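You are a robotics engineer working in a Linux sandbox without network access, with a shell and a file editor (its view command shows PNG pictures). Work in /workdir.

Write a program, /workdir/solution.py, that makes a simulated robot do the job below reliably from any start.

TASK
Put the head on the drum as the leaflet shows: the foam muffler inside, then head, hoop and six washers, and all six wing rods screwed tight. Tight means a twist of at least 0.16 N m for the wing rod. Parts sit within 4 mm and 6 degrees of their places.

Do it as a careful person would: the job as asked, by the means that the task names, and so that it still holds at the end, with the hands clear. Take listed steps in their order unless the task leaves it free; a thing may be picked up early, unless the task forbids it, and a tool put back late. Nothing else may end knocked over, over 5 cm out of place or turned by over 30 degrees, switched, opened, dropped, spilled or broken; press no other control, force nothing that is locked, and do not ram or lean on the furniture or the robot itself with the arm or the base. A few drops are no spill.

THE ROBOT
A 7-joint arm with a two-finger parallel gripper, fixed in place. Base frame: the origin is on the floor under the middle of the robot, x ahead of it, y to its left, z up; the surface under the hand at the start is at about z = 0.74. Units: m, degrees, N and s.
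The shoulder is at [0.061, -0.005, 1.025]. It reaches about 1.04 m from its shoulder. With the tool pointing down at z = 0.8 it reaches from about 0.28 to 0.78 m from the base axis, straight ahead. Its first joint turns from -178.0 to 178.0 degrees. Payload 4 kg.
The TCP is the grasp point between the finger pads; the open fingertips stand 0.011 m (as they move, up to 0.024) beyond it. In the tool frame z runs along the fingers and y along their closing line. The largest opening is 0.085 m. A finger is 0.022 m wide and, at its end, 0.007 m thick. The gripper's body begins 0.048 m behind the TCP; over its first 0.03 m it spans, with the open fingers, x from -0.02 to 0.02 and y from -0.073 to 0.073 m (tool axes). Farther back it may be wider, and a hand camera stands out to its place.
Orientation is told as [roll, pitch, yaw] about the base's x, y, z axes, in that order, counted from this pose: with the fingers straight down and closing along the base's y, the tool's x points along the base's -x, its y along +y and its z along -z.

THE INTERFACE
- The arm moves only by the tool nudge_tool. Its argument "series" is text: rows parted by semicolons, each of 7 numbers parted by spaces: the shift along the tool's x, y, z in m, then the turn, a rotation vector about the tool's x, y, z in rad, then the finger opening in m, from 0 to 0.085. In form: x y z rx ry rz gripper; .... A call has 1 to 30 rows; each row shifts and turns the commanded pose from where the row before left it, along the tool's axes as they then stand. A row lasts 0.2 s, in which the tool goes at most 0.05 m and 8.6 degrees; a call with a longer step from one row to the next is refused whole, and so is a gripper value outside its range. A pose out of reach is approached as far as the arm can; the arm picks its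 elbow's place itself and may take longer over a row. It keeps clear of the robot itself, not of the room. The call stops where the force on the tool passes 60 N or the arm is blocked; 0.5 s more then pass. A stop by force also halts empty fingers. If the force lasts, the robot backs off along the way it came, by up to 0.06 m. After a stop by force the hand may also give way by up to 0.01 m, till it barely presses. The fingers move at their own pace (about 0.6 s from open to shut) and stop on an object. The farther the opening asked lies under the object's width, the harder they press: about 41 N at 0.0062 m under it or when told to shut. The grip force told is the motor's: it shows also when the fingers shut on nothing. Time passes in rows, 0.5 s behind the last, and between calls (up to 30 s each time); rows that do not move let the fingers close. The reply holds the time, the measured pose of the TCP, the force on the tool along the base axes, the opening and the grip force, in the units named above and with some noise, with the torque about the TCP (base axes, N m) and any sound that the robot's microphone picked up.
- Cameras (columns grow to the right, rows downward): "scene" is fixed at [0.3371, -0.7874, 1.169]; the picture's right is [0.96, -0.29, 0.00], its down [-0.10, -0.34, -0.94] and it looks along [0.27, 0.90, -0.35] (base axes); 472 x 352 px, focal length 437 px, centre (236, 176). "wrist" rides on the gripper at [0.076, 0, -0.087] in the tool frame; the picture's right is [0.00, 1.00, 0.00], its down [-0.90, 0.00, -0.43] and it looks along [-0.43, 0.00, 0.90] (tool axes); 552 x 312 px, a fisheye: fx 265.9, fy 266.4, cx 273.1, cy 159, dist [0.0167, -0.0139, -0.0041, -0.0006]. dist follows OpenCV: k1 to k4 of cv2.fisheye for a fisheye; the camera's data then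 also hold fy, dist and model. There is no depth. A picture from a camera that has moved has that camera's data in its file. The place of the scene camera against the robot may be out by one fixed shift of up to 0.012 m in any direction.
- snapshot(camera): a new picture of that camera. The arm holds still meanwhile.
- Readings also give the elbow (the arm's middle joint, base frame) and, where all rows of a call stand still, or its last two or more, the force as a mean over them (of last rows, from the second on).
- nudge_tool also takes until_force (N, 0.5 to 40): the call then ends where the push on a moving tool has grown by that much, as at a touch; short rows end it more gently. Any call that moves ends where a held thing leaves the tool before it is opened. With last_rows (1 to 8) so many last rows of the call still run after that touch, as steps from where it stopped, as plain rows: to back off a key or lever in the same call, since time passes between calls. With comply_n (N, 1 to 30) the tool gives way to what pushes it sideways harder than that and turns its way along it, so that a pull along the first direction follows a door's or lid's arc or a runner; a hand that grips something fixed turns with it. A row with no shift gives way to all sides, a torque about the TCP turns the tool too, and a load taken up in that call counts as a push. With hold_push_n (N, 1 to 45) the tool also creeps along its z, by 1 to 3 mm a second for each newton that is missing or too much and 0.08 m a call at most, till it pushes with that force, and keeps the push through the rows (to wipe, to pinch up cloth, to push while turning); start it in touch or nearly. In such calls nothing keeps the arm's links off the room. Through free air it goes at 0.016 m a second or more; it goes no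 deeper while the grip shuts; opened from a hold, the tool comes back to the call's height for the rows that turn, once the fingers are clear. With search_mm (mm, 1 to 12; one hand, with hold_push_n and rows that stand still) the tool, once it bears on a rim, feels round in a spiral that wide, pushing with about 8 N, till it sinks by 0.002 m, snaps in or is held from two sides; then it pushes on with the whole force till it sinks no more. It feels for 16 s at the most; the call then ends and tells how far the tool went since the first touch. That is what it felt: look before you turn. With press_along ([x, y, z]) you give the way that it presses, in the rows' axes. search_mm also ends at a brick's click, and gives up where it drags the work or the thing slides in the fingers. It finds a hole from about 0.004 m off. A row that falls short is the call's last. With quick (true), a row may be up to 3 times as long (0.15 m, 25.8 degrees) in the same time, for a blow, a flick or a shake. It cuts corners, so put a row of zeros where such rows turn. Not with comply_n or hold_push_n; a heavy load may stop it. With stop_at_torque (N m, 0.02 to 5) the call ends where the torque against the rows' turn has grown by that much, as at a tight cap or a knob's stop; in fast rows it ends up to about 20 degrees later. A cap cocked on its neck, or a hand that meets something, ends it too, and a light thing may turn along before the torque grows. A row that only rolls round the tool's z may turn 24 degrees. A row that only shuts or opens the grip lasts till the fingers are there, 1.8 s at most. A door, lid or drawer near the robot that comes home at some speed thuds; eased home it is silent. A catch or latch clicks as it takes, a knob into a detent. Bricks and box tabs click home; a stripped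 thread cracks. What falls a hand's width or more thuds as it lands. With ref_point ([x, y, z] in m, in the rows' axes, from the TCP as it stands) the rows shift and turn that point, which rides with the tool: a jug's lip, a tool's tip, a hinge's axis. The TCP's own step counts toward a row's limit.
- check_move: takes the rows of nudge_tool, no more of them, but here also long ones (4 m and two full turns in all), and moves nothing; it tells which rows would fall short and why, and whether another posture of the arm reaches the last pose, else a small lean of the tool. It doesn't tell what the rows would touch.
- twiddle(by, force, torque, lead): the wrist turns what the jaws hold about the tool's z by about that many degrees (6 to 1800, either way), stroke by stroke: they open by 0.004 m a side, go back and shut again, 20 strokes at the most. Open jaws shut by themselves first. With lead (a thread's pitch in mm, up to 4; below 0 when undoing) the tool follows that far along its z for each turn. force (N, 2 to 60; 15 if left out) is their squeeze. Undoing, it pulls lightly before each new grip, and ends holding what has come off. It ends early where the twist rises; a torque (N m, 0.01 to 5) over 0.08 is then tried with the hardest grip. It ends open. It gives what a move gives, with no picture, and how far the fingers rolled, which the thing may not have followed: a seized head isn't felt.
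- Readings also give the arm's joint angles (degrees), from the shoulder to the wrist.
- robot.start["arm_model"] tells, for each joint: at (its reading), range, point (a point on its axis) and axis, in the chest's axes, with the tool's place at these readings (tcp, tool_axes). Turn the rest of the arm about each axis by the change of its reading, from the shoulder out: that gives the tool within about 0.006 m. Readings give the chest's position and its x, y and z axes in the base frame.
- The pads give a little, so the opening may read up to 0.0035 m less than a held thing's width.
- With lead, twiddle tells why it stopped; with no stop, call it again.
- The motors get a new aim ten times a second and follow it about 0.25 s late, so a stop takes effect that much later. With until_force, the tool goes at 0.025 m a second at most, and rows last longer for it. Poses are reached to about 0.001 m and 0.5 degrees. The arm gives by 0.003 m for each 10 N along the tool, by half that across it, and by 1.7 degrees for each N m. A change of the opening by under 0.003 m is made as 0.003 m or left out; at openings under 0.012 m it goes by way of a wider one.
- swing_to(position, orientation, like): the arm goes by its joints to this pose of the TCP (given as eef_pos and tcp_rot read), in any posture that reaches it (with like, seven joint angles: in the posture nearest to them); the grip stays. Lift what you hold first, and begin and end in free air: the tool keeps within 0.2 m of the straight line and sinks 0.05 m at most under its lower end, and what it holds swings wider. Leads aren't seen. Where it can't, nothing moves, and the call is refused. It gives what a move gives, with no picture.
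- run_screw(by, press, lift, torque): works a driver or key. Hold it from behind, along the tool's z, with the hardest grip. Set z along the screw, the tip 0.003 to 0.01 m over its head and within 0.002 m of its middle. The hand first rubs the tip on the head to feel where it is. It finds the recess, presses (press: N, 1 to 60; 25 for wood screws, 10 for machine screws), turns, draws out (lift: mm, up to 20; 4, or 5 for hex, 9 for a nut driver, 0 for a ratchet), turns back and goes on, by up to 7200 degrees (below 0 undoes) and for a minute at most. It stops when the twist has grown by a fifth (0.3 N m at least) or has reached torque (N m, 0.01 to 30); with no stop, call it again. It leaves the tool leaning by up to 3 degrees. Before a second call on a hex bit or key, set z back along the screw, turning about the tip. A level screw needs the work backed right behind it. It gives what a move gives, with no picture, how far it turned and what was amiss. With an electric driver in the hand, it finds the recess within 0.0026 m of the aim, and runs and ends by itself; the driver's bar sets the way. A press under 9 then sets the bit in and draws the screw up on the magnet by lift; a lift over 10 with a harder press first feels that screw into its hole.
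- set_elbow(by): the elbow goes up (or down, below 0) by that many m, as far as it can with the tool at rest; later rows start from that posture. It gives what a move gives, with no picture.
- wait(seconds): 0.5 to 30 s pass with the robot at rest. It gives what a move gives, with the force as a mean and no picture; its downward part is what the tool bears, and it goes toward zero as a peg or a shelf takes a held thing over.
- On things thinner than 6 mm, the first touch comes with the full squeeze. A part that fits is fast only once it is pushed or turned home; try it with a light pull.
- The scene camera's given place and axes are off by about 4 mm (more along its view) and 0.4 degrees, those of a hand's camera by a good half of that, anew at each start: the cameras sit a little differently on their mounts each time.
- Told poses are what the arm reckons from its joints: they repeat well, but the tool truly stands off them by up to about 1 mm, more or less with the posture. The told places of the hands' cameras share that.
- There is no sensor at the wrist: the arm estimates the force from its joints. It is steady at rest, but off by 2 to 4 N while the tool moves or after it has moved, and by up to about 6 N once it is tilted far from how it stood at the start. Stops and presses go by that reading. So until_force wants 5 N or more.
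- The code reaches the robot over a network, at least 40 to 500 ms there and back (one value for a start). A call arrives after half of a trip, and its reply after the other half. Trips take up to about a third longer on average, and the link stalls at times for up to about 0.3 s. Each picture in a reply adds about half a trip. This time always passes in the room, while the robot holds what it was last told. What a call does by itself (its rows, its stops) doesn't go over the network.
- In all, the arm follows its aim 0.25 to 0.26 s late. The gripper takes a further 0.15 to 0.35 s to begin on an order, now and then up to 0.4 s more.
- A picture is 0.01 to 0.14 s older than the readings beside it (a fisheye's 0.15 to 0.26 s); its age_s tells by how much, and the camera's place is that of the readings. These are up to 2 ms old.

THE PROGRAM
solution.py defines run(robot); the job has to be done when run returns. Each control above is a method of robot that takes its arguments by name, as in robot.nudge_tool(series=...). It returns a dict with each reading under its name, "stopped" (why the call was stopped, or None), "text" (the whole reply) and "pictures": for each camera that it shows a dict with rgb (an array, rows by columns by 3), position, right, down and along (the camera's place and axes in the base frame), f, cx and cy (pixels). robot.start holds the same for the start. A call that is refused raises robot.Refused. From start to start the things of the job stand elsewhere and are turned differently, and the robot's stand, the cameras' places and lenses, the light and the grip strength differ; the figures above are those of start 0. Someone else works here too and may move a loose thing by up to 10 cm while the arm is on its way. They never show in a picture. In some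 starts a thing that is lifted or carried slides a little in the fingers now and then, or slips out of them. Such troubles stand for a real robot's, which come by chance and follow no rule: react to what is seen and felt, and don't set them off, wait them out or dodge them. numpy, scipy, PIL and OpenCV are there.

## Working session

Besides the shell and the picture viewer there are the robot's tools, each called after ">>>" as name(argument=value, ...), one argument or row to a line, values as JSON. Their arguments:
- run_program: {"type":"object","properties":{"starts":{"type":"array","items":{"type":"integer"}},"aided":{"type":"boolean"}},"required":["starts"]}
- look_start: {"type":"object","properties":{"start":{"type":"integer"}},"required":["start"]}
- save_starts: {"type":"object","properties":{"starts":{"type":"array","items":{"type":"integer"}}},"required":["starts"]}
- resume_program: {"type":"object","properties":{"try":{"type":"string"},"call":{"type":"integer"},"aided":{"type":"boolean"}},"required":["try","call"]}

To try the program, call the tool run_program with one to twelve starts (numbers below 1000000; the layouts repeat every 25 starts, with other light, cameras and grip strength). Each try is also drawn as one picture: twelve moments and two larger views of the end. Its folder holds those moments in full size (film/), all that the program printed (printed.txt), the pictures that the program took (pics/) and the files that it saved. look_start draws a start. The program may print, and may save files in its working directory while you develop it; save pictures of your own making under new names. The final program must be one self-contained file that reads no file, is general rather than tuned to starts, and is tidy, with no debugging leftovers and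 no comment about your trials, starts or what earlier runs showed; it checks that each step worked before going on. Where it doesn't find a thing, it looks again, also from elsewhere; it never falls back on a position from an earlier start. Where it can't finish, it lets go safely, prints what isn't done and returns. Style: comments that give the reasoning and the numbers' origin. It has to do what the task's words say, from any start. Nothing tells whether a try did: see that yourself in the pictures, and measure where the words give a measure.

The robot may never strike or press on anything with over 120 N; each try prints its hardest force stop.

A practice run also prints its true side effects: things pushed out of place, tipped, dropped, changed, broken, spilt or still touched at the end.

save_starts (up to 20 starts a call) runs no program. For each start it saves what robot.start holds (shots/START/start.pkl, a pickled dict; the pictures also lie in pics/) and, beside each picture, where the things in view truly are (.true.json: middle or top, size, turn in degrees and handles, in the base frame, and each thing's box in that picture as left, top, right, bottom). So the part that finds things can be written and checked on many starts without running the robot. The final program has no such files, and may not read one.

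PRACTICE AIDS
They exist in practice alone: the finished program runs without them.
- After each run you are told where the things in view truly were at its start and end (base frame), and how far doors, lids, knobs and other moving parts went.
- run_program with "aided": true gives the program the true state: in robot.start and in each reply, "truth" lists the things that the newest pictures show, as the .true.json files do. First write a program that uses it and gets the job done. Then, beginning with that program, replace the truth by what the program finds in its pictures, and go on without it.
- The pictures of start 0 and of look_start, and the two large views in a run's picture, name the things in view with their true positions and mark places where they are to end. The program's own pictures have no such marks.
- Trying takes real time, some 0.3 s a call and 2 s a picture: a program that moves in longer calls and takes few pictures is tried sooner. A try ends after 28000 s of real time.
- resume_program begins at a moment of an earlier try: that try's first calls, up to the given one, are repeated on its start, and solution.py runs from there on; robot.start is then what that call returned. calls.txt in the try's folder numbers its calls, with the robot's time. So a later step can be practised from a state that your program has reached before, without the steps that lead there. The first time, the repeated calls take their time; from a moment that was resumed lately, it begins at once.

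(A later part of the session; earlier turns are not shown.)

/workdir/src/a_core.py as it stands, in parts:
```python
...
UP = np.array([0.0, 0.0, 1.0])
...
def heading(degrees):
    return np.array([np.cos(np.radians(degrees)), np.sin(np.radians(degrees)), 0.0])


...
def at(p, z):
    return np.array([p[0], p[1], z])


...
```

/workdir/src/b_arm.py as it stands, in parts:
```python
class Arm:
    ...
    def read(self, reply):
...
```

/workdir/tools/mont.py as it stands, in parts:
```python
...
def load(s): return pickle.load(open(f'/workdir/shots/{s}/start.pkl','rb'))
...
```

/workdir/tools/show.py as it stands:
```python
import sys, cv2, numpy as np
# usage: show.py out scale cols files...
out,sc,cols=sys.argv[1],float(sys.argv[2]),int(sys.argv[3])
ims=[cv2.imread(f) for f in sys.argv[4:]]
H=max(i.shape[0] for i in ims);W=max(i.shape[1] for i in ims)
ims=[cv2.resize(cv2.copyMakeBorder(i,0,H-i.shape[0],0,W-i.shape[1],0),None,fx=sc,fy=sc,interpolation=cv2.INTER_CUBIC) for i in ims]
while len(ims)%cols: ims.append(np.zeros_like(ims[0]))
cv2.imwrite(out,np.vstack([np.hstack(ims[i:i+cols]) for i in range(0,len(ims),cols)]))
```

```bash
cd /workdir; ls -la --time-style=full-iso runs/009_start0/ runs/010*/ | grep -E "shot_0(01|14).*png|printed"; cat runs/009_start0/printed.txt | sed -E 's/ T \[[^]]*\]//; s/ F \[[^]]*\]//' | cut -c1-220
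```

```text
-rw-r--r--  1 agent agent    6499 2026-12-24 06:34:25.418187421 +0000 printed.txt
-rw-r--r--  1 agent agent  259370 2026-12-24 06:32:41.548980562 +0000 shot_001_cal.png
-rw-r--r--  1 agent agent  240539 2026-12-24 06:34:19.972976142 +0000 shot_014_rod.png
swing [   6.   54.   55.   75.  -44.   73. -130.] p [ 0.6003 -0.1999  0.98  ] err [0.3 0.1 0. ] rot 0.17 op 0.0851 0.0 q [   3.   46.   54.   63.  -36.   87. -137.] t 2.0  
  down p [ 0.5996 -0.2003  0.8599] err [-0.4 -0.3 -0.1] rot 0.22 op 0.0851 0.0 q [   4.   53.   50.   74.  -41.   71. -132.] t 3.2  
settled p [ 0.5996 -0.2003  0.8599] err [-0.4 -0.3 -0.1] rot 0.22 op 0.0851 0.0 q [   4.   53.   50.   74.  -41.   71. -132.] t 3.2  
swing [-20.  45.   0.  73.  -0.  61. -70.] p [ 0.5998 -0.2005  0.9794] err [-0.2 -0.5 -0.6] rot 0.22 op 0.0851 0.0 q [-20.  39.   1.  62.  -1.  79. -69.] t 8.9  
  down p [ 0.5994 -0.2001  0.8598] err [-0.6 -0.1 -0.2] rot 0.25 op 0.0851 0.2 q [-20.  45.  -0.  73.   0.  61. -70.] t 10.1  
settled p [ 0.5994 -0.2001  0.8598] err [-0.6 -0.1 -0.2] rot 0.25 op 0.0851 0.2 q [-20.  45.  -0.  73.   0.  61. -70.] t 10.1  
swing [-20.  45.   0.  73.  -0.  61.  20.] p [ 0.6002 -0.2005  0.9801] err [ 0.2 -0.5  0.1] rot 0.14 op 0.0851 0.1 q [-21.  40.  -1.  61.   0.  79.  20.] t 16.8  
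  down p [ 0.5995 -0.2003  0.8599] err [-0.5 -0.3 -0.1] rot 0.17 op 0.0851 0.0 q [-21.  46.  -1.  73.   0.  62.  20.] t 18.0  
settled p [ 0.5995 -0.2003  0.8599] err [-0.5 -0.3 -0.1] rot 0.17 op 0.0851 0.0 q [-21.  46.  -1.  73.   0.  62.  20.] t 18.0  
swing [-20.  45.   0.  73.  -0.  61. 110.] p [ 0.6002 -0.2005  0.9799] err [ 0.2 -0.5 -0.1] rot 0.22 op 0.0851 0.0 q [-22.  40.  -3.  62.   2.  79. 110.] t 24.6  
  down p [ 0.6005 -0.2001  0.8605] err [ 0.5 -0.1  0.5] rot 0.22 op 0.0851 0.1 q [-21.  45.  -1.  73.   1.  61. 110.] t 25.9  
settled p [ 0.6005 -0.2001  0.8605] err [ 0.5 -0.1  0.5] rot 0.22 op 0.0851 0.1 q [-21.  45.  -1.  73.   1.  61. 110.] t 25.9  
swing [-28.  34.  -0. 107. -49.  18.  72.] p [ 0.6001 -0.1997  0.9805] err [0.1 0.3 0.5] rot 0.20 op 0.0851 0.1 q [-27.  23.   1.  98. -25.  34.  46.] t 31.4  
  down p [ 0.5997 -0.2001  0.8605] err [-0.3 -0.1  0.5] rot 0.28 op 0.0851 0.0 q [-35.  35. -10. 106. -32.  15.  58.] t 32.8  
settled p [ 0.5997 -0.2001  0.8605] err [-0.3 -0.1  0.5] rot 0.28 op 0.0851 0.0 q [-35.  35. -10. 106. -32.  15.  58.] t 32.8  
swing [-45.  57.  -0. 135.  41. -69.  10.] p [ 0.5297 -0.1997  0.9798] err [-0.3  0.3 -0.2] rot 0.14 op 0.0851 0.0 q [-46.  21.  -1. 134.  61. -44. -25.] t 39.3  
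  down p [ 0.5297 -0.2003  0.7899] err [-0.3 -0.3 -0.1] rot 0.22 op 0.0851 0.1 q [-42.  58.   3. 136.  41. -72.   8.] t 40.9  
swing [-42.  55.  -0. 125.  42. -60.  -0.] p [ 0.585  -0.2294  0.9799] err [ 0.   0.6 -0.1] rot 0.11 op 0.0851 0.0 q [-43.  26.  -1. 123.  63. -40. -32.] t 44.0  
  down p [ 0.5847 -0.2297  0.7994] err [-0.3  0.3 -0.6] rot 0.20 op 0.0851 0.1 q [-39.  55.   4. 125.  43. -62.  -3.] t 45.4  
swing [  4.  63.  55.  69. 130. -72.  50.] p [ 0.6304 -0.21    0.9792] err [ 0.4  0.  -0.8] rot 0.28 op 0.0851 0.1 q [ -0.  51.  55.  53. 141. -91.  41.] t 52.4  
  down p [ 0.6304 -0.2099  0.8004] err [0.4 0.1 0.4] rot 0.32 op 0.0851 0.0 q [  2.  61.  50.  69. 134. -70.  48.] t 53.8  
swing [ 30.  57.  55.  67. 135. -77.  21.] p [0.6596 0.0643 0.9796] err [-0.4 -0.7 -0.4] rot 0.17 op 0.0851 0.0 q [ 27.  50.  54.  55. 141. -90.  15.] t 58.4  
  down p [0.6603 0.0647 0.8602] err [ 0.3 -0.3  0.2] rot 0.17 op 0.0851 0.2 q [ 28.  56.  52.  67. 138. -75.  20.] t 59.6  
swing [  2.  58.  -0. 101.  72. -51.  66.] p [0.6657 0.2501 0.9801] err [0.7 0.1 0.1] rot 0.17 op 0.0851 0.0 q [  1.  37.  -1.  99.  92. -47.  36.] t 65.0  
  down p [0.6654 0.2494 0.8008] err [ 0.4 -0.6  0.8] rot 0.22 op 0.0851 0.0 q [ -0.  58.  -3. 100.  73. -48.  67.] t 66.5  
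swing [  -2.   64.   -0.  102.   68.  -62. -103.] p [0.6551 0.2322 0.9805] err [0.1 0.2 0.5] rot 0.24 op 0.0851 0.1 q [  -3.   39.   -2.  104.   82.  -55. -129.] t 77.9  
  down p [0.6573 0.2317 0.8055] err [ 2.3 -0.3 20.5] rot 2.11 op 0.0832 0.0 q [  -3.   60.   -2.  103.   69.  -58. -106.] t 79.5  
swing [  0.  54.   0.  89. -63.  59. -44.] p [0.5897 0.24   0.9799] err [-0.3  0.  -0.1] rot 0.26 op 0.0851 0.0 q [ -0.  39.  -1.  84. -54.  69. -64.] t 91.2  
  down p [0.5902 0.2405 0.8207] err [0.2 0.5 0.7] rot 0.33 op 0.0851 0.0 q [ -2.  54.  -4.  89. -60.  57. -46.] t 92.6  
swing [  34.   47.   -0.   87.   -0.   46. -124.] p [0.5002 0.3005 0.9809] err [0.2 0.5 0.9] rot 0.10 op 0.0851 0.0 q [  35.   33.    2.   73.   -1.   74. -123.] t 98.2  
  down p [0.5005 0.3002 0.7972] err [0. 0. 0.] rot 0.00 op 0.0851 0.1 q [  35.   46.    1.   86.   -1.   48. -123.] t 100.0 STOP stopped in row 5: the force on the tool passed its limit at 60 N (the  
swing [ 37.  46.   0.  88.  -0.  45. -37.] p [0.4801 0.3199 0.9793] err [ 0.1 -0.1 -0.7] rot 0.22 op 0.0851 0.0 q [ 37.  33.  -1.  74.   1.  74. -38.] t 107.6  
  down p [0.4799 0.3203 0.7853] err [-0.1  0.3  0.3] rot 0.20 op 0.0851 0.1 q [ 37.  46.  -1.  88.   1.  46. -38.] t 110.0  
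swing [45. 58.  0. 65. 15. 72. 39.] p [0.5002 0.3298 0.979 ] err [ 0.2 -0.2 -1. ] rot 0.14 op 0.0851 0.0 q [44. 47. -2. 51. 15. 96. 45.] t 117.6  
  down p [0.5055 0.3293 0.796 ] err [ 5.5 -0.7 11. ] rot 2.05 op 0.0864 3.3 q [45. 56.  0. 66. 16. 71. 38.] t 119.2  ls: cannot access 'runs/010*/': No such file or directory
```

```bash
cd /workdir; P=runs/009_start0; python3 tools/show.py view/a.png 1.5 2 $P/shot_006*.png $P/shot_007*.png $P/shot_008*.png $P/shot_009*.png $P/shot_010*.png $P/shot_011*.png $P/shot_012*.png $P/shot_014*.png
```

```text
(no output)
```

View /workdir/view/a.png

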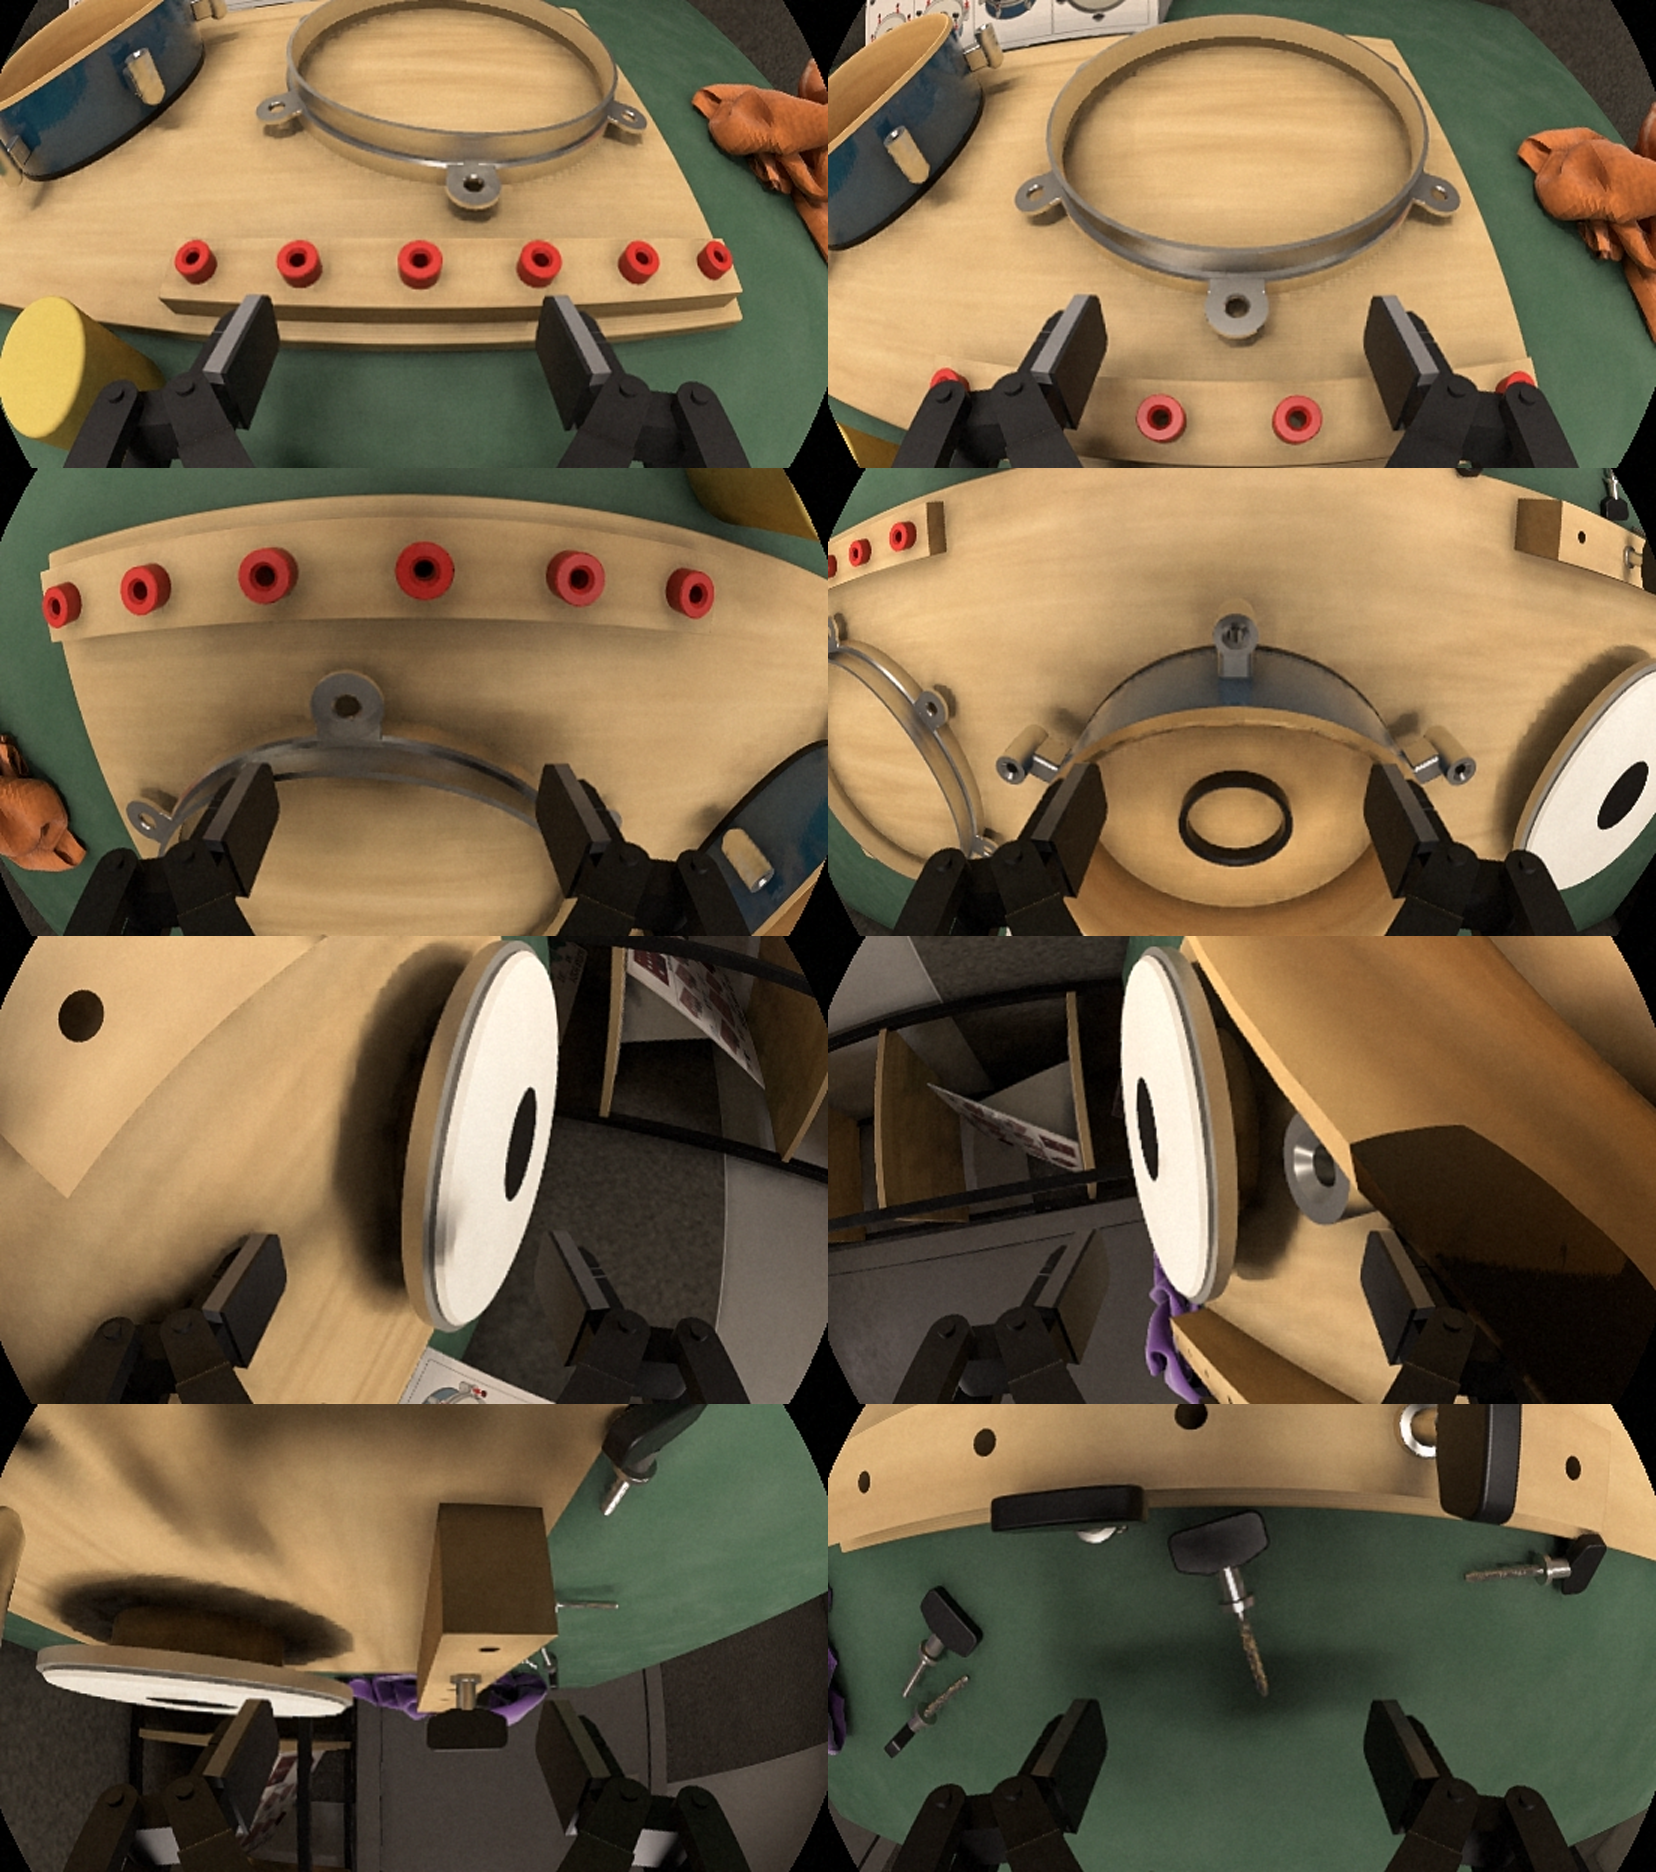

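```bash
cd /workdir; cat > src/c_view.py <<'E'


class View:
    """A picture of the hand's fisheye camera. `mount` holds what is known of the camera's
    seat error: a shift (m) and a turn (rad) in the camera's own axes."""

    def __init__(self, picture, mount):
        self.rgb = np.asarray(picture["rgb"], np.float32)
        self.height, self.width = self.rgb.shape[:2]
        told = np.column_stack([picture["right"], picture["down"], picture["along"]])
        self.told_axes = Rotation.from_matrix(told).as_matrix()
        self.told_origin = np.array(picture["position"], float)
        self.focal = np.array([picture["f"], picture.get("fy", picture["f"])])
        self.centre = np.array([picture["cx"], picture["cy"]]) - PIXEL_CENTRE
        self.k = np.array(picture["dist"], float)
        self.seat(mount)

    def seat(self, mount):
        self.origin = self.told_origin + self.told_axes @ mount[:3]
        self.axes = self.told_axes @ Rotation.from_rotvec(mount[3:6]).as_matrix()

    def bend(self, theta):
        t = theta * theta
        return theta * (1 + t * (self.k[0] + t * (self.k[1] + t * (self.k[2] + t * self.k[3]))))

    def project(self, points):
        c = (np.asarray(points) - self.origin) @ self.axes
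        r = np.maximum(np.hypot(c[..., 0], c[..., 1]), 1e-9)
        theta = np.arctan2(r, c[..., 2])
        radius = self.bend(np.minimum(theta, 1.3)) + 5 * np.maximum(theta - 1.3, 0)
        return self.centre + self.focal * c[..., :2] * (radius / r)[..., None]

    def rays(self, pixels):
        m = (np.asarray(pixels, float) - self.centre) / self.focal
        radius = np.maximum(np.hypot(m[..., 0], m[..., 1]), 1e-9)
        theta = radius.copy()
        for _ in range(6):
            theta = np.minimum(theta + radius - self.bend(theta), 1.4)
        c = np.concatenate([m * (np.sin(theta) / radius)[..., None], np.cos(theta)[..., None]], -1)
        return c @ self.axes.T

    def on_level(self, pixels, z):
        d = self.rays(pixels)
        return self.origin + d * ((z - self.origin[2]) / np.minimum(d[..., 2], -1e-3))[..., None]

    def sample(self, image, pixels, outside=0.0):
        """The image's values at these pixels, interpolated."""
        flat = np.asarray(pixels).reshape(-1, 2)
        layers = image.reshape(self.height, self.width, -1)
        values = [ndimage.map_coordinates(layers[..., i], [flat[:, 1], flat[:, 0]], order=1, cval=outside)
                  for i in range(layers.shape[2])]
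        return np.stack(values, -1).reshape(np.shape(pixels)[:-1] + image.shape[2:])
E
cat > tools/lib.py <<'E'
import pickle,glob,sys,json
PIXEL_CENTRE=0.0
for f in ['a_core','b_arm','c_view']: exec(open(f'/workdir/src/{f}.py').read())
np.set_printoptions(precision=4,suppress=True,linewidth=170)
def shots(run,pat='*'):
    return [pickle.load(open(f,'rb')) for f in sorted(glob.glob(f'/workdir/runs/{run}/shot_{pat}.pkl'))]
def circle(c,r,n=90):
    t=np.linspace(0,2*np.pi,n); return np.array(c)+r*np.stack([np.cos(t),np.sin(t),0*t],1)
def overlay(v,curves,sc=4,crop=None):
    im=cv2.resize(np.clip(v.rgb,0,255).astype(np.uint8),None,fx=sc,fy=sc,interpolation=cv2.INTER_CUBIC)[:,:,::-1].copy()
    cols=[(0,255,0),(255,0,255),(255,255,0),(0,0,255),(255,0,0),(0,255,255)]
    for i,c in enumerate(curves):
        u=(v.project(c)+0.5)*sc-0.5
        for x,y in u:
            if abs(x)<1e4 and abs(y)<1e4: cv2.circle(im,(int(x*16),int(y*16)),16,cols[i%6],-1,cv2.LINE_AA,4)
    if crop is not None:
        x,y,w,h=crop; x=int(np.clip(x-w/2,0,v.width-w)); y=int(np.clip(y-h/2,0,v.height-h))
        im=im[y*sc:(y+h)*sc,x*sc:(x+w)*sc]
    return im
E
cat > /tmp/cal.py <<'E'
exec(open('/workdir/tools/lib.py').read())
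from scipy.spatial import ConvexHull
def red(v):
    r,g,b=np.moveaxis(v.rgb,2,0); return np.clip((0.62-(g+3)/(r+3))/0.3,0,1)
for run in ['009_start0','009_start25']:
    S=shots(run)[:8]
    V=[View(s['pic'],np.zeros(6)) for s in S]
    W=[np.array([0.566,-0.115-0.045*k,0.775]) for k in range(6)]
    # outline points of red blobs
    obs=[]
    for i,v in enumerate(V):
        r,g,b=np.moveaxis(v.rgb,2,0)
        for k,w in enumerate(W):
            u=v.project(w); rad=0.008*266/np.linalg.norm(w-v.origin)
            if not(rad+8<u[0]<552-rad-8 and rad+8<u[1]<312-rad-8): continue
            m=(g<0.5*r)&(r>50)
            lab,n=ndimage.label(ndimage.binary_fill_holes(m))
            yy,xx=np.mgrid[:312,:552]; near=np.hypot(xx-u[0],yy-u[1])<rad
            l=np.bincount(lab[near])[1:]
            if len(l)==0 or l.max()<rad*rad: continue
            mm=lab==l.argmax()+1
            c=np.array([xx[mm].mean(),yy[mm].mean()])
            # radial edges on G channel
            pts=[]
            for a in np.arange(0,360,15):
                d=heading(a)[:2]; t=np.arange(0,rad*2,0.25); P=c+t[:,None]*d
                ins=v.sample(mm.astype(np.float32),P)>0.5
                e=np.nonzero(ins)[0].max()
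                if e+12>=len(t): continue
                G=v.sample(g,P); lo,hi=G[max(e-8,0)],G[e+10]
                if hi-lo<25: continue
                j=np.arange(max(e-8,0),e+11); x=np.interp((lo+hi)/2,np.maximum.accumulate(G[j]),t[j])
                pts.append(c+x*d)
            if len(pts)>20: obs.append((i,k,np.array(pts),c))
    def res(x,full=False):
        out=[]
        for v in V: v.seat(x[:6])
        for i,k,pts,c in obs:
            w=W[k]+[x[6+2*k],x[7+2*k],0]
            P=np.vstack([circle(at(w,x[18]),x[20],40),circle(at(w,x[19]),x[20],40)])
            U=V[i].project(P); eq=ConvexHull(U).equations
            out.append((pts@eq[:,:2].T+eq[:,2]).max(1))
        return out if full else np.concatenate(out)
    x0=np.r_[np.zeros(18),0.779,0.770,0.008]
    r=least_squares(res,x0,loss='soft_l1',f_scale=0.3,x_scale=1e-3)
    print(run,len(obs),'mount',r.x[:3]*1000,np.degrees(r.x[3:6]),'\n',r.x[6:18]*1000,r.x[18:],'rms',np.sqrt(np.mean(r.fun**2)))
    np.save(f'/workdir/runs/{run}/mount.npy',r.x[:6])
E
python3 /tmp/cal.py
```

```text
009_start0 39 mount [ 0.7093 -0.7318 -0.7645] [-0.5272  0.0761 -0.1177] 
 [-0.4084  0.2285 -0.3166  0.2121 -0.197   0.2762 -0.1236  0.1609 -0.0765  0.1775 -0.009   0.0849] [0.7786 0.7705 0.008 ] rms 1.1689749473408841
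009_start25 34 mount [ 0.6449  0.1224 -0.3505] [ 0.2841  0.3361 -0.2252] 
 [ 0.3972 -2.2793  0.6428 -1.7578  0.9781 -1.0414  1.1612 -0.6183  1.4565 -0.1507  1.5849  0.2336] [0.7797 0.7724 0.0078] rms 1.1308054487953132
```

```bash
cd /workdir; cat >> /tmp/cal.py <<'E'
    out=res(r.x,True)
    for i in range(len(V)):
        o=[]
        for (j,k,pts,c),e in zip(obs,out):
            if j!=i: continue
            d=pts-c; d/=np.linalg.norm(d,axis=1)[:,None]
            s=np.linalg.lstsq(np.c_[d,np.ones(len(d))],e,rcond=None)[0]; o.append('%d:(%.1f %.1f r%.1f)'%(k,*s))
        print(i,S[i]['pic']['age_s'],' '.join(o))
    print(S[0]['pic']['f'],S[0]['pic']['cx'],S[0]['pic']['cy'],S[0]['pic']['dist'])
E
python3 /tmp/cal.py
```

```text
009_start0 39 mount [ 0.7093 -0.7318 -0.7645] [-0.5272  0.0761 -0.1177] 
 [-0.4084  0.2285 -0.3166  0.2121 -0.197   0.2762 -0.1236  0.1609 -0.0765  0.1775 -0.009   0.0849] [0.7786 0.7705 0.008 ] rms 1.1689749473408841
0 0.197 0:(-0.3 -0.2 r0.1) 1:(-0.1 0.0 r0.2) 2:(-0.2 -0.1 r0.1) 3:(0.1 -0.2 r-0.1) 4:(0.2 -0.1 r-0.1) 5:(0.4 -0.1 r-0.2)
1 0.196 0:(-0.0 -0.4 r-0.1) 1:(0.1 -0.4 r0.0) 2:(0.3 -1.2 r-0.2) 3:(0.2 -0.6 r0.0)
2 0.194 0:(0.0 -1.1 r-0.6) 1:(0.1 -0.1 r-0.1) 2:(0.0 -0.2 r-0.2) 3:(-0.2 -0.1 r-0.2) 4:(-0.1 -0.1 r-0.2) 5:(-0.4 -0.2 r-0.3)
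3 0.196 0:(-1.1 0.5 r-6.3) 1:(0.1 1.0 r0.2) 2:(-0.1 1.3 r0.1) 3:(-0.2 1.3 r0.0) 4:(-0.1 1.5 r-0.0) 5:(-0.1 1.2 r-0.3)
4 0.188 1:(0.4 -0.5 r-0.1) 2:(-0.1 -0.2 r0.2) 3:(0.0 -0.1 r0.2) 5:(0.3 -0.1 r0.0)
5 0.2 0:(-0.3 -0.2 r-0.1) 1:(-0.6 -0.1 r-0.1) 2:(-0.5 -0.0 r-0.0) 3:(-0.4 0.1 r0.0) 4:(-0.1 0.2 r0.0) 5:(-0.0 0.4 r-0.1)
6 0.203 3:(0.1 -0.0 r0.2)
7 0.185 0:(0.4 -0.2 r0.1) 1:(0.5 -0.1 r0.2) 2:(0.2 0.1 r-0.0) 3:(0.1 0.1 r0.0) 4:(-0.1 0.2 r0.0) 5:(0.0 0.2 r-0.0)
265.9 273.1 159.0 [ 0.0167 -0.0139 -0.0041 -0.0006]
009_start25 34 mount [ 0.6449  0.1224 -0.3505] [ 0.2841  0.3361 -0.2252] 
 [ 0.3972 -2.2793  0.6428 -1.7578  0.9781 -1.0414  1.1612 -0.6183  1.4565 -0.1507  1.5849  0.2336] [0.7797 0.7724 0.0078] rms 1.1308054487953132
0 0.192 0:(-0.1 0.1 r0.1) 1:(-0.3 0.1 r0.2) 2:(-0.6 -0.1 r0.3) 3:(-0.5 0.1 r0.1) 4:(-0.5 0.0 r-0.0) 5:(-0.2 0.1 r-0.1)
1 0.192 0:(0.4 -0.7 r-0.2) 1:(0.6 -0.8 r-0.2) 3:(0.8 -0.4 r0.1)
2 0.193 0:(0.1 -1.4 r-0.7) 1:(0.1 -0.6 r-0.3) 2:(0.4 -0.4 r-0.2) 3:(0.2 -0.3 r-0.2) 4:(0.0 -0.2 r-0.2) 5:(-0.1 -0.3 r-0.3)
3 0.208 0:(-1.2 0.3 r-5.9) 1:(0.3 0.6 r0.3) 2:(-0.1 0.9 r0.1) 3:(-0.0 0.5 r-0.2) 4:(-0.1 0.5 r-0.2) 5:(-0.1 0.3 r-0.4)
4 0.205 5:(0.3 0.2 r-0.2)
5 0.2 0:(-0.6 -0.1 r-0.0) 1:(-1.3 -0.1 r0.0) 2:(-1.2 -0.0 r0.0) 3:(-0.9 -0.0 r0.1) 4:(-0.3 0.1 r0.2) 5:(0.1 0.0 r0.1)
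6 0.206 
7 0.185 0:(0.3 -0.1 r0.2) 1:(0.6 0.0 r0.3) 2:(0.3 0.0 r0.1) 3:(0.3 0.1 r0.1) 4:(0.5 -0.2 r0.2) 5:(0.8 -0.0 r0.0)
265.9 273.1 159.0 [ 0.0167 -0.0139 -0.0041 -0.0006]
```

```bash
cd /workdir; cat > /tmp/m.py <<'E'
exec(open('/workdir/tools/lib.py').read())
run='009_start0'; S=shots(run); mt=np.load(f'/workdir/runs/{run}/mount.npy'); V=[View(s['pic'],mt) for s in S]
H=np.array([0.733,-0.23,0]); D=np.array([0.743,0.065,0]); E=np.array([0.73,0.36,0])
ims=[]
def seg(a,b,n=20): return np.linspace(a,b,n)
v=V[7]; e=H+[-0.121,0,0.771]
ims.append(overlay(v,[circle(e,0.0125,40),circle(e,0.004,16),circle(at(H,0.784),0.1055,400),circle(at(H,0.784),0.103,400),circle(at(H,0.754),0.11,400)],5,(*v.project(e+[0.005,0,0]),110,100)))
v=V[6]
ims.append(overlay(v,[circle(e,0.0125,40),circle(e,0.004,16),circle(at(H,0.784),0.1055,400),circle(at(H,0.784),0.103,400),circle(at(H,0.754),0.11,400)],5,(*v.project(e+[0.01,0,0]),110,100)))
v=V[8]; l=D+[-0.121,0,0.804]
ims.append(overlay(v,[circle(l,0.008,30),circle(l,0.005,16),circle(at(D,0.829),0.1015,400),circle(at(D,0.829),0.0945,400),circle(at(D,0.754),0.1015,400)],5,(*v.project(l+[0.012,0,0]),110,100)))
v=V[7]; w=np.array([0.566,-0.205,0.779])
ims.append(overlay(v,[circle(w,0.008,30),circle(w,0.004,16),circle(w-[0,0,0.006],0.003,16)],5,(*v.project(w),110,100)))
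v=V[9]
ims.append(overlay(v,[circle(at(E,0.787),0.107,600),circle(at(E,0.794),0.107,600),circle(at(E,0.8),0.100,600),circle(at(E,0.8),0.032,100)],5,(310,150,110,100)))
v=V[8]; l=D+0.121*heading(120)+[0,0,0.804]
ims.append(overlay(v,[circle(l,0.008,30),circle(l,0.005,16),circle(at(D,0.829),0.1015,400),circle(at(D,0.829),0.0945,400),circle(at(D,0.754),0.1015,400)],5,(*v.project(l),110,100)))
cv2.imwrite('/workdir/view/a.png',np.vstack([np.hstack(ims[:3]),np.hstack(ims[3:])]))
E
python3 /tmp/m.py
```

```text
(no output)
```

View /workdir/view/a.png

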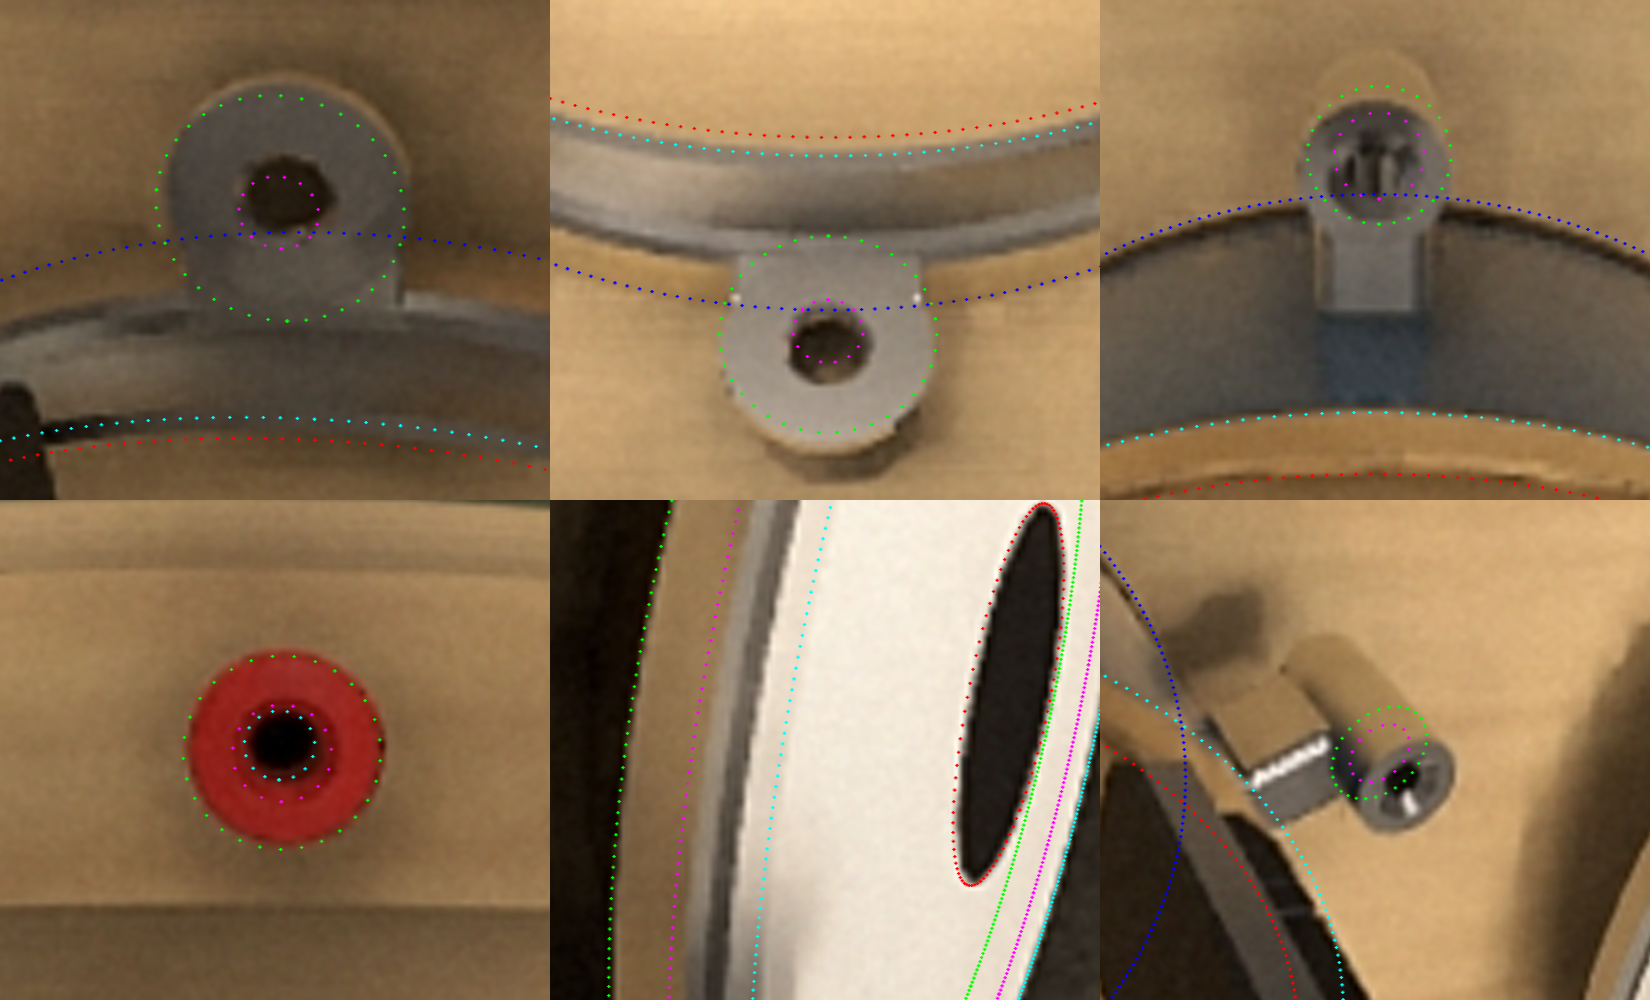

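```bash
cd /workdir; cat > /tmp/m.py <<'E'
exec(open('/workdir/tools/lib.py').read())
run='009_start0'; S=shots(run); mt=np.load(f'/workdir/runs/{run}/mount.npy'); V=[View(s['pic'],mt) for s in S]
def seg(a,b,n=20): return np.linspace(a,b,n)
def box(x0,x1,y0,y1,z0,z1):
    o=[]
    for z in(z0,z1):
        for x in(x0,x1): o.append(seg([x,y0,z],[x,y1,z],120))
        for y in(y0,y1): o.append(seg([x0,y,z],[x1,y,z],20))
    for x in(x0,x1):
        for y in(y0,y1): o.append(seg([x,y,z0],[x,y,z1],12))
    return np.vstack(o)
rack=box(0.551,0.581,0.215,0.49,0.754,0.794); strip=box(0.551,0.581,-0.355,-0.10,0.754,0.770); board=box(0.543,0.873,-0.37,0.5,0.74,0.754)
holes=np.vstack([circle([0.566,0.235+0.047*k,0.794],0.003,10) for k in range(6)])
ped=circle([0.73,0.36,0.754],0.07)
ims=[overlay(V[i],[rack,strip,board,holes,ped],2) for i in (11,13,5,8)]
cv2.imwrite('/workdir/view/a.png',np.vstack([np.hstack(ims[:2]),np.hstack(ims[2:])]))
E
python3 /tmp/m.py
```

```text
(no output)
```

View /workdir/view/a.png

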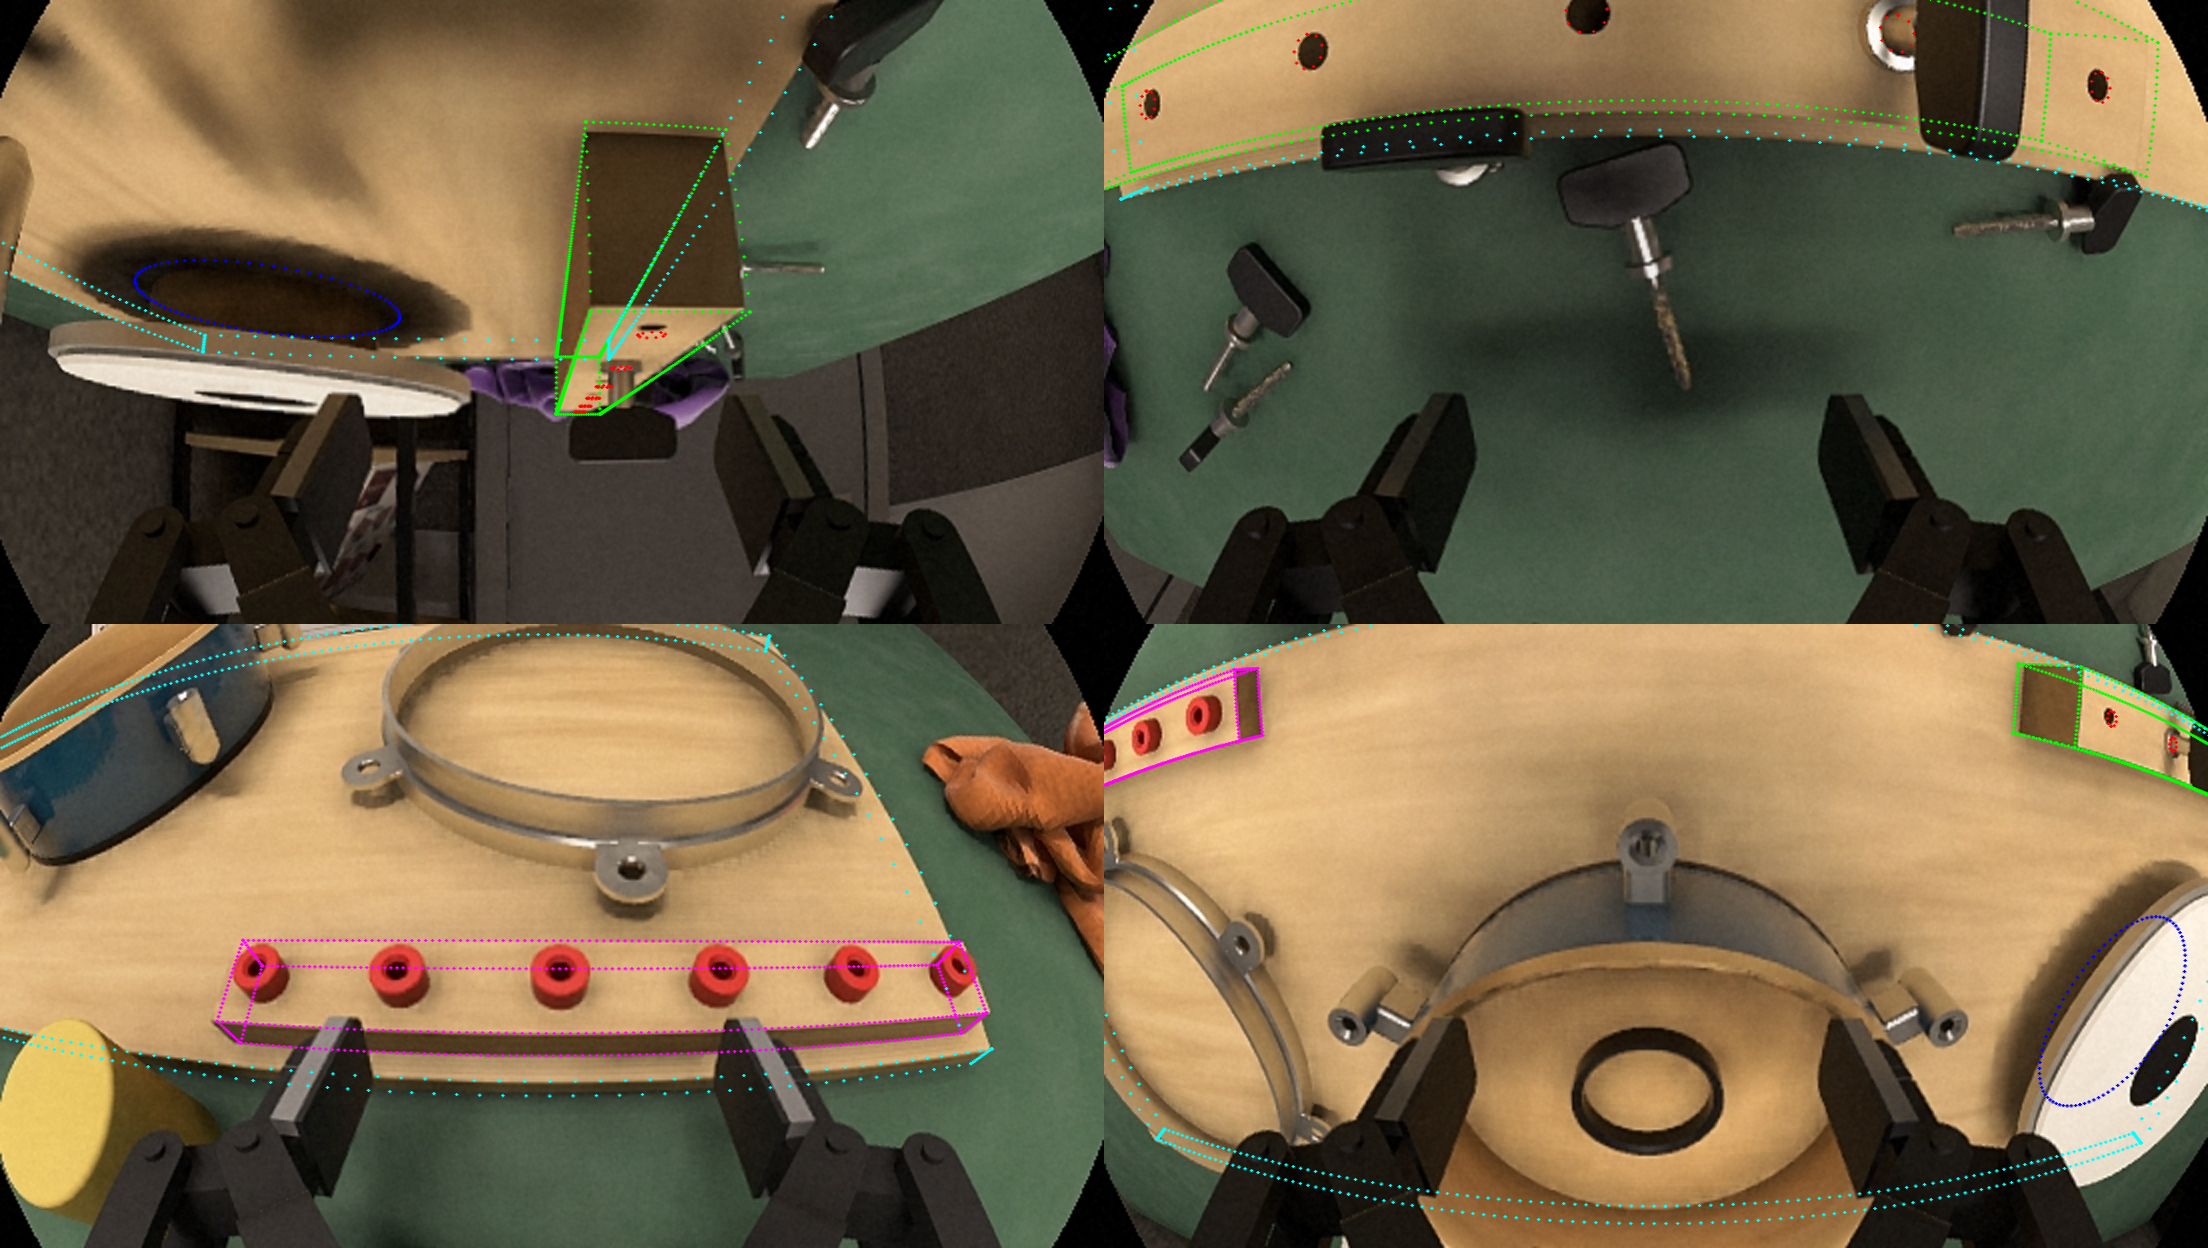

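```bash
cd /workdir; cat > /tmp/m.py <<'E'
exec(open('/workdir/tools/lib.py').read())
run='009_start0'; S=shots(run); mt=np.load(f'/workdir/runs/{run}/mount.npy'); V=[View(s['pic'],mt) for s in S]
def rect(v,o,ex,ey,xs,ys,sc=12):
    X,Y=np.meshgrid(np.arange(xs[0],xs[1],1/sc),np.arange(ys[0],ys[1],1/sc))
    P=o+X[...,None]*1e-3*ex+Y[...,None]*1e-3*ey
    im=np.clip((v.sample(v.rgb,v.project(P))/255)**0.6*255,0,255).astype(np.uint8)[:,:,::-1].copy()
    for x in range(xs[0],xs[1],5):
        for y in range(ys[0],ys[1],5): cv2.circle(im,((x-xs[0])*sc,(y-ys[0])*sc),2 if x and y else 3,(0,0,255) if x and y else (255,0,255),-1)
    return im
# lying rod: wing towards heading 16 deg
ax=np.cos(np.radians(6))*heading(16)-np.sin(np.radians(6))*UP
a=rect(V[13],np.array([0.507,0.319,0.747]),heading(106),-ax,(-25,25),(-40,40))
b=rect(V[11],np.array([0.566,0.282,0.7895]),heading(0),-UP,(-25,25),(-40,40))
S2=shots('005_start0'); v=View(S2[2]['pic'],mt)
c=rect(v,np.array([0.566,0.282,0.7895]),heading(0),-UP,(-25,25),(-40,40))
cv2.imwrite('/workdir/view/a.png',np.hstack([a,b,c]))
E
python3 /tmp/m.py
```

```text
(no output)
```

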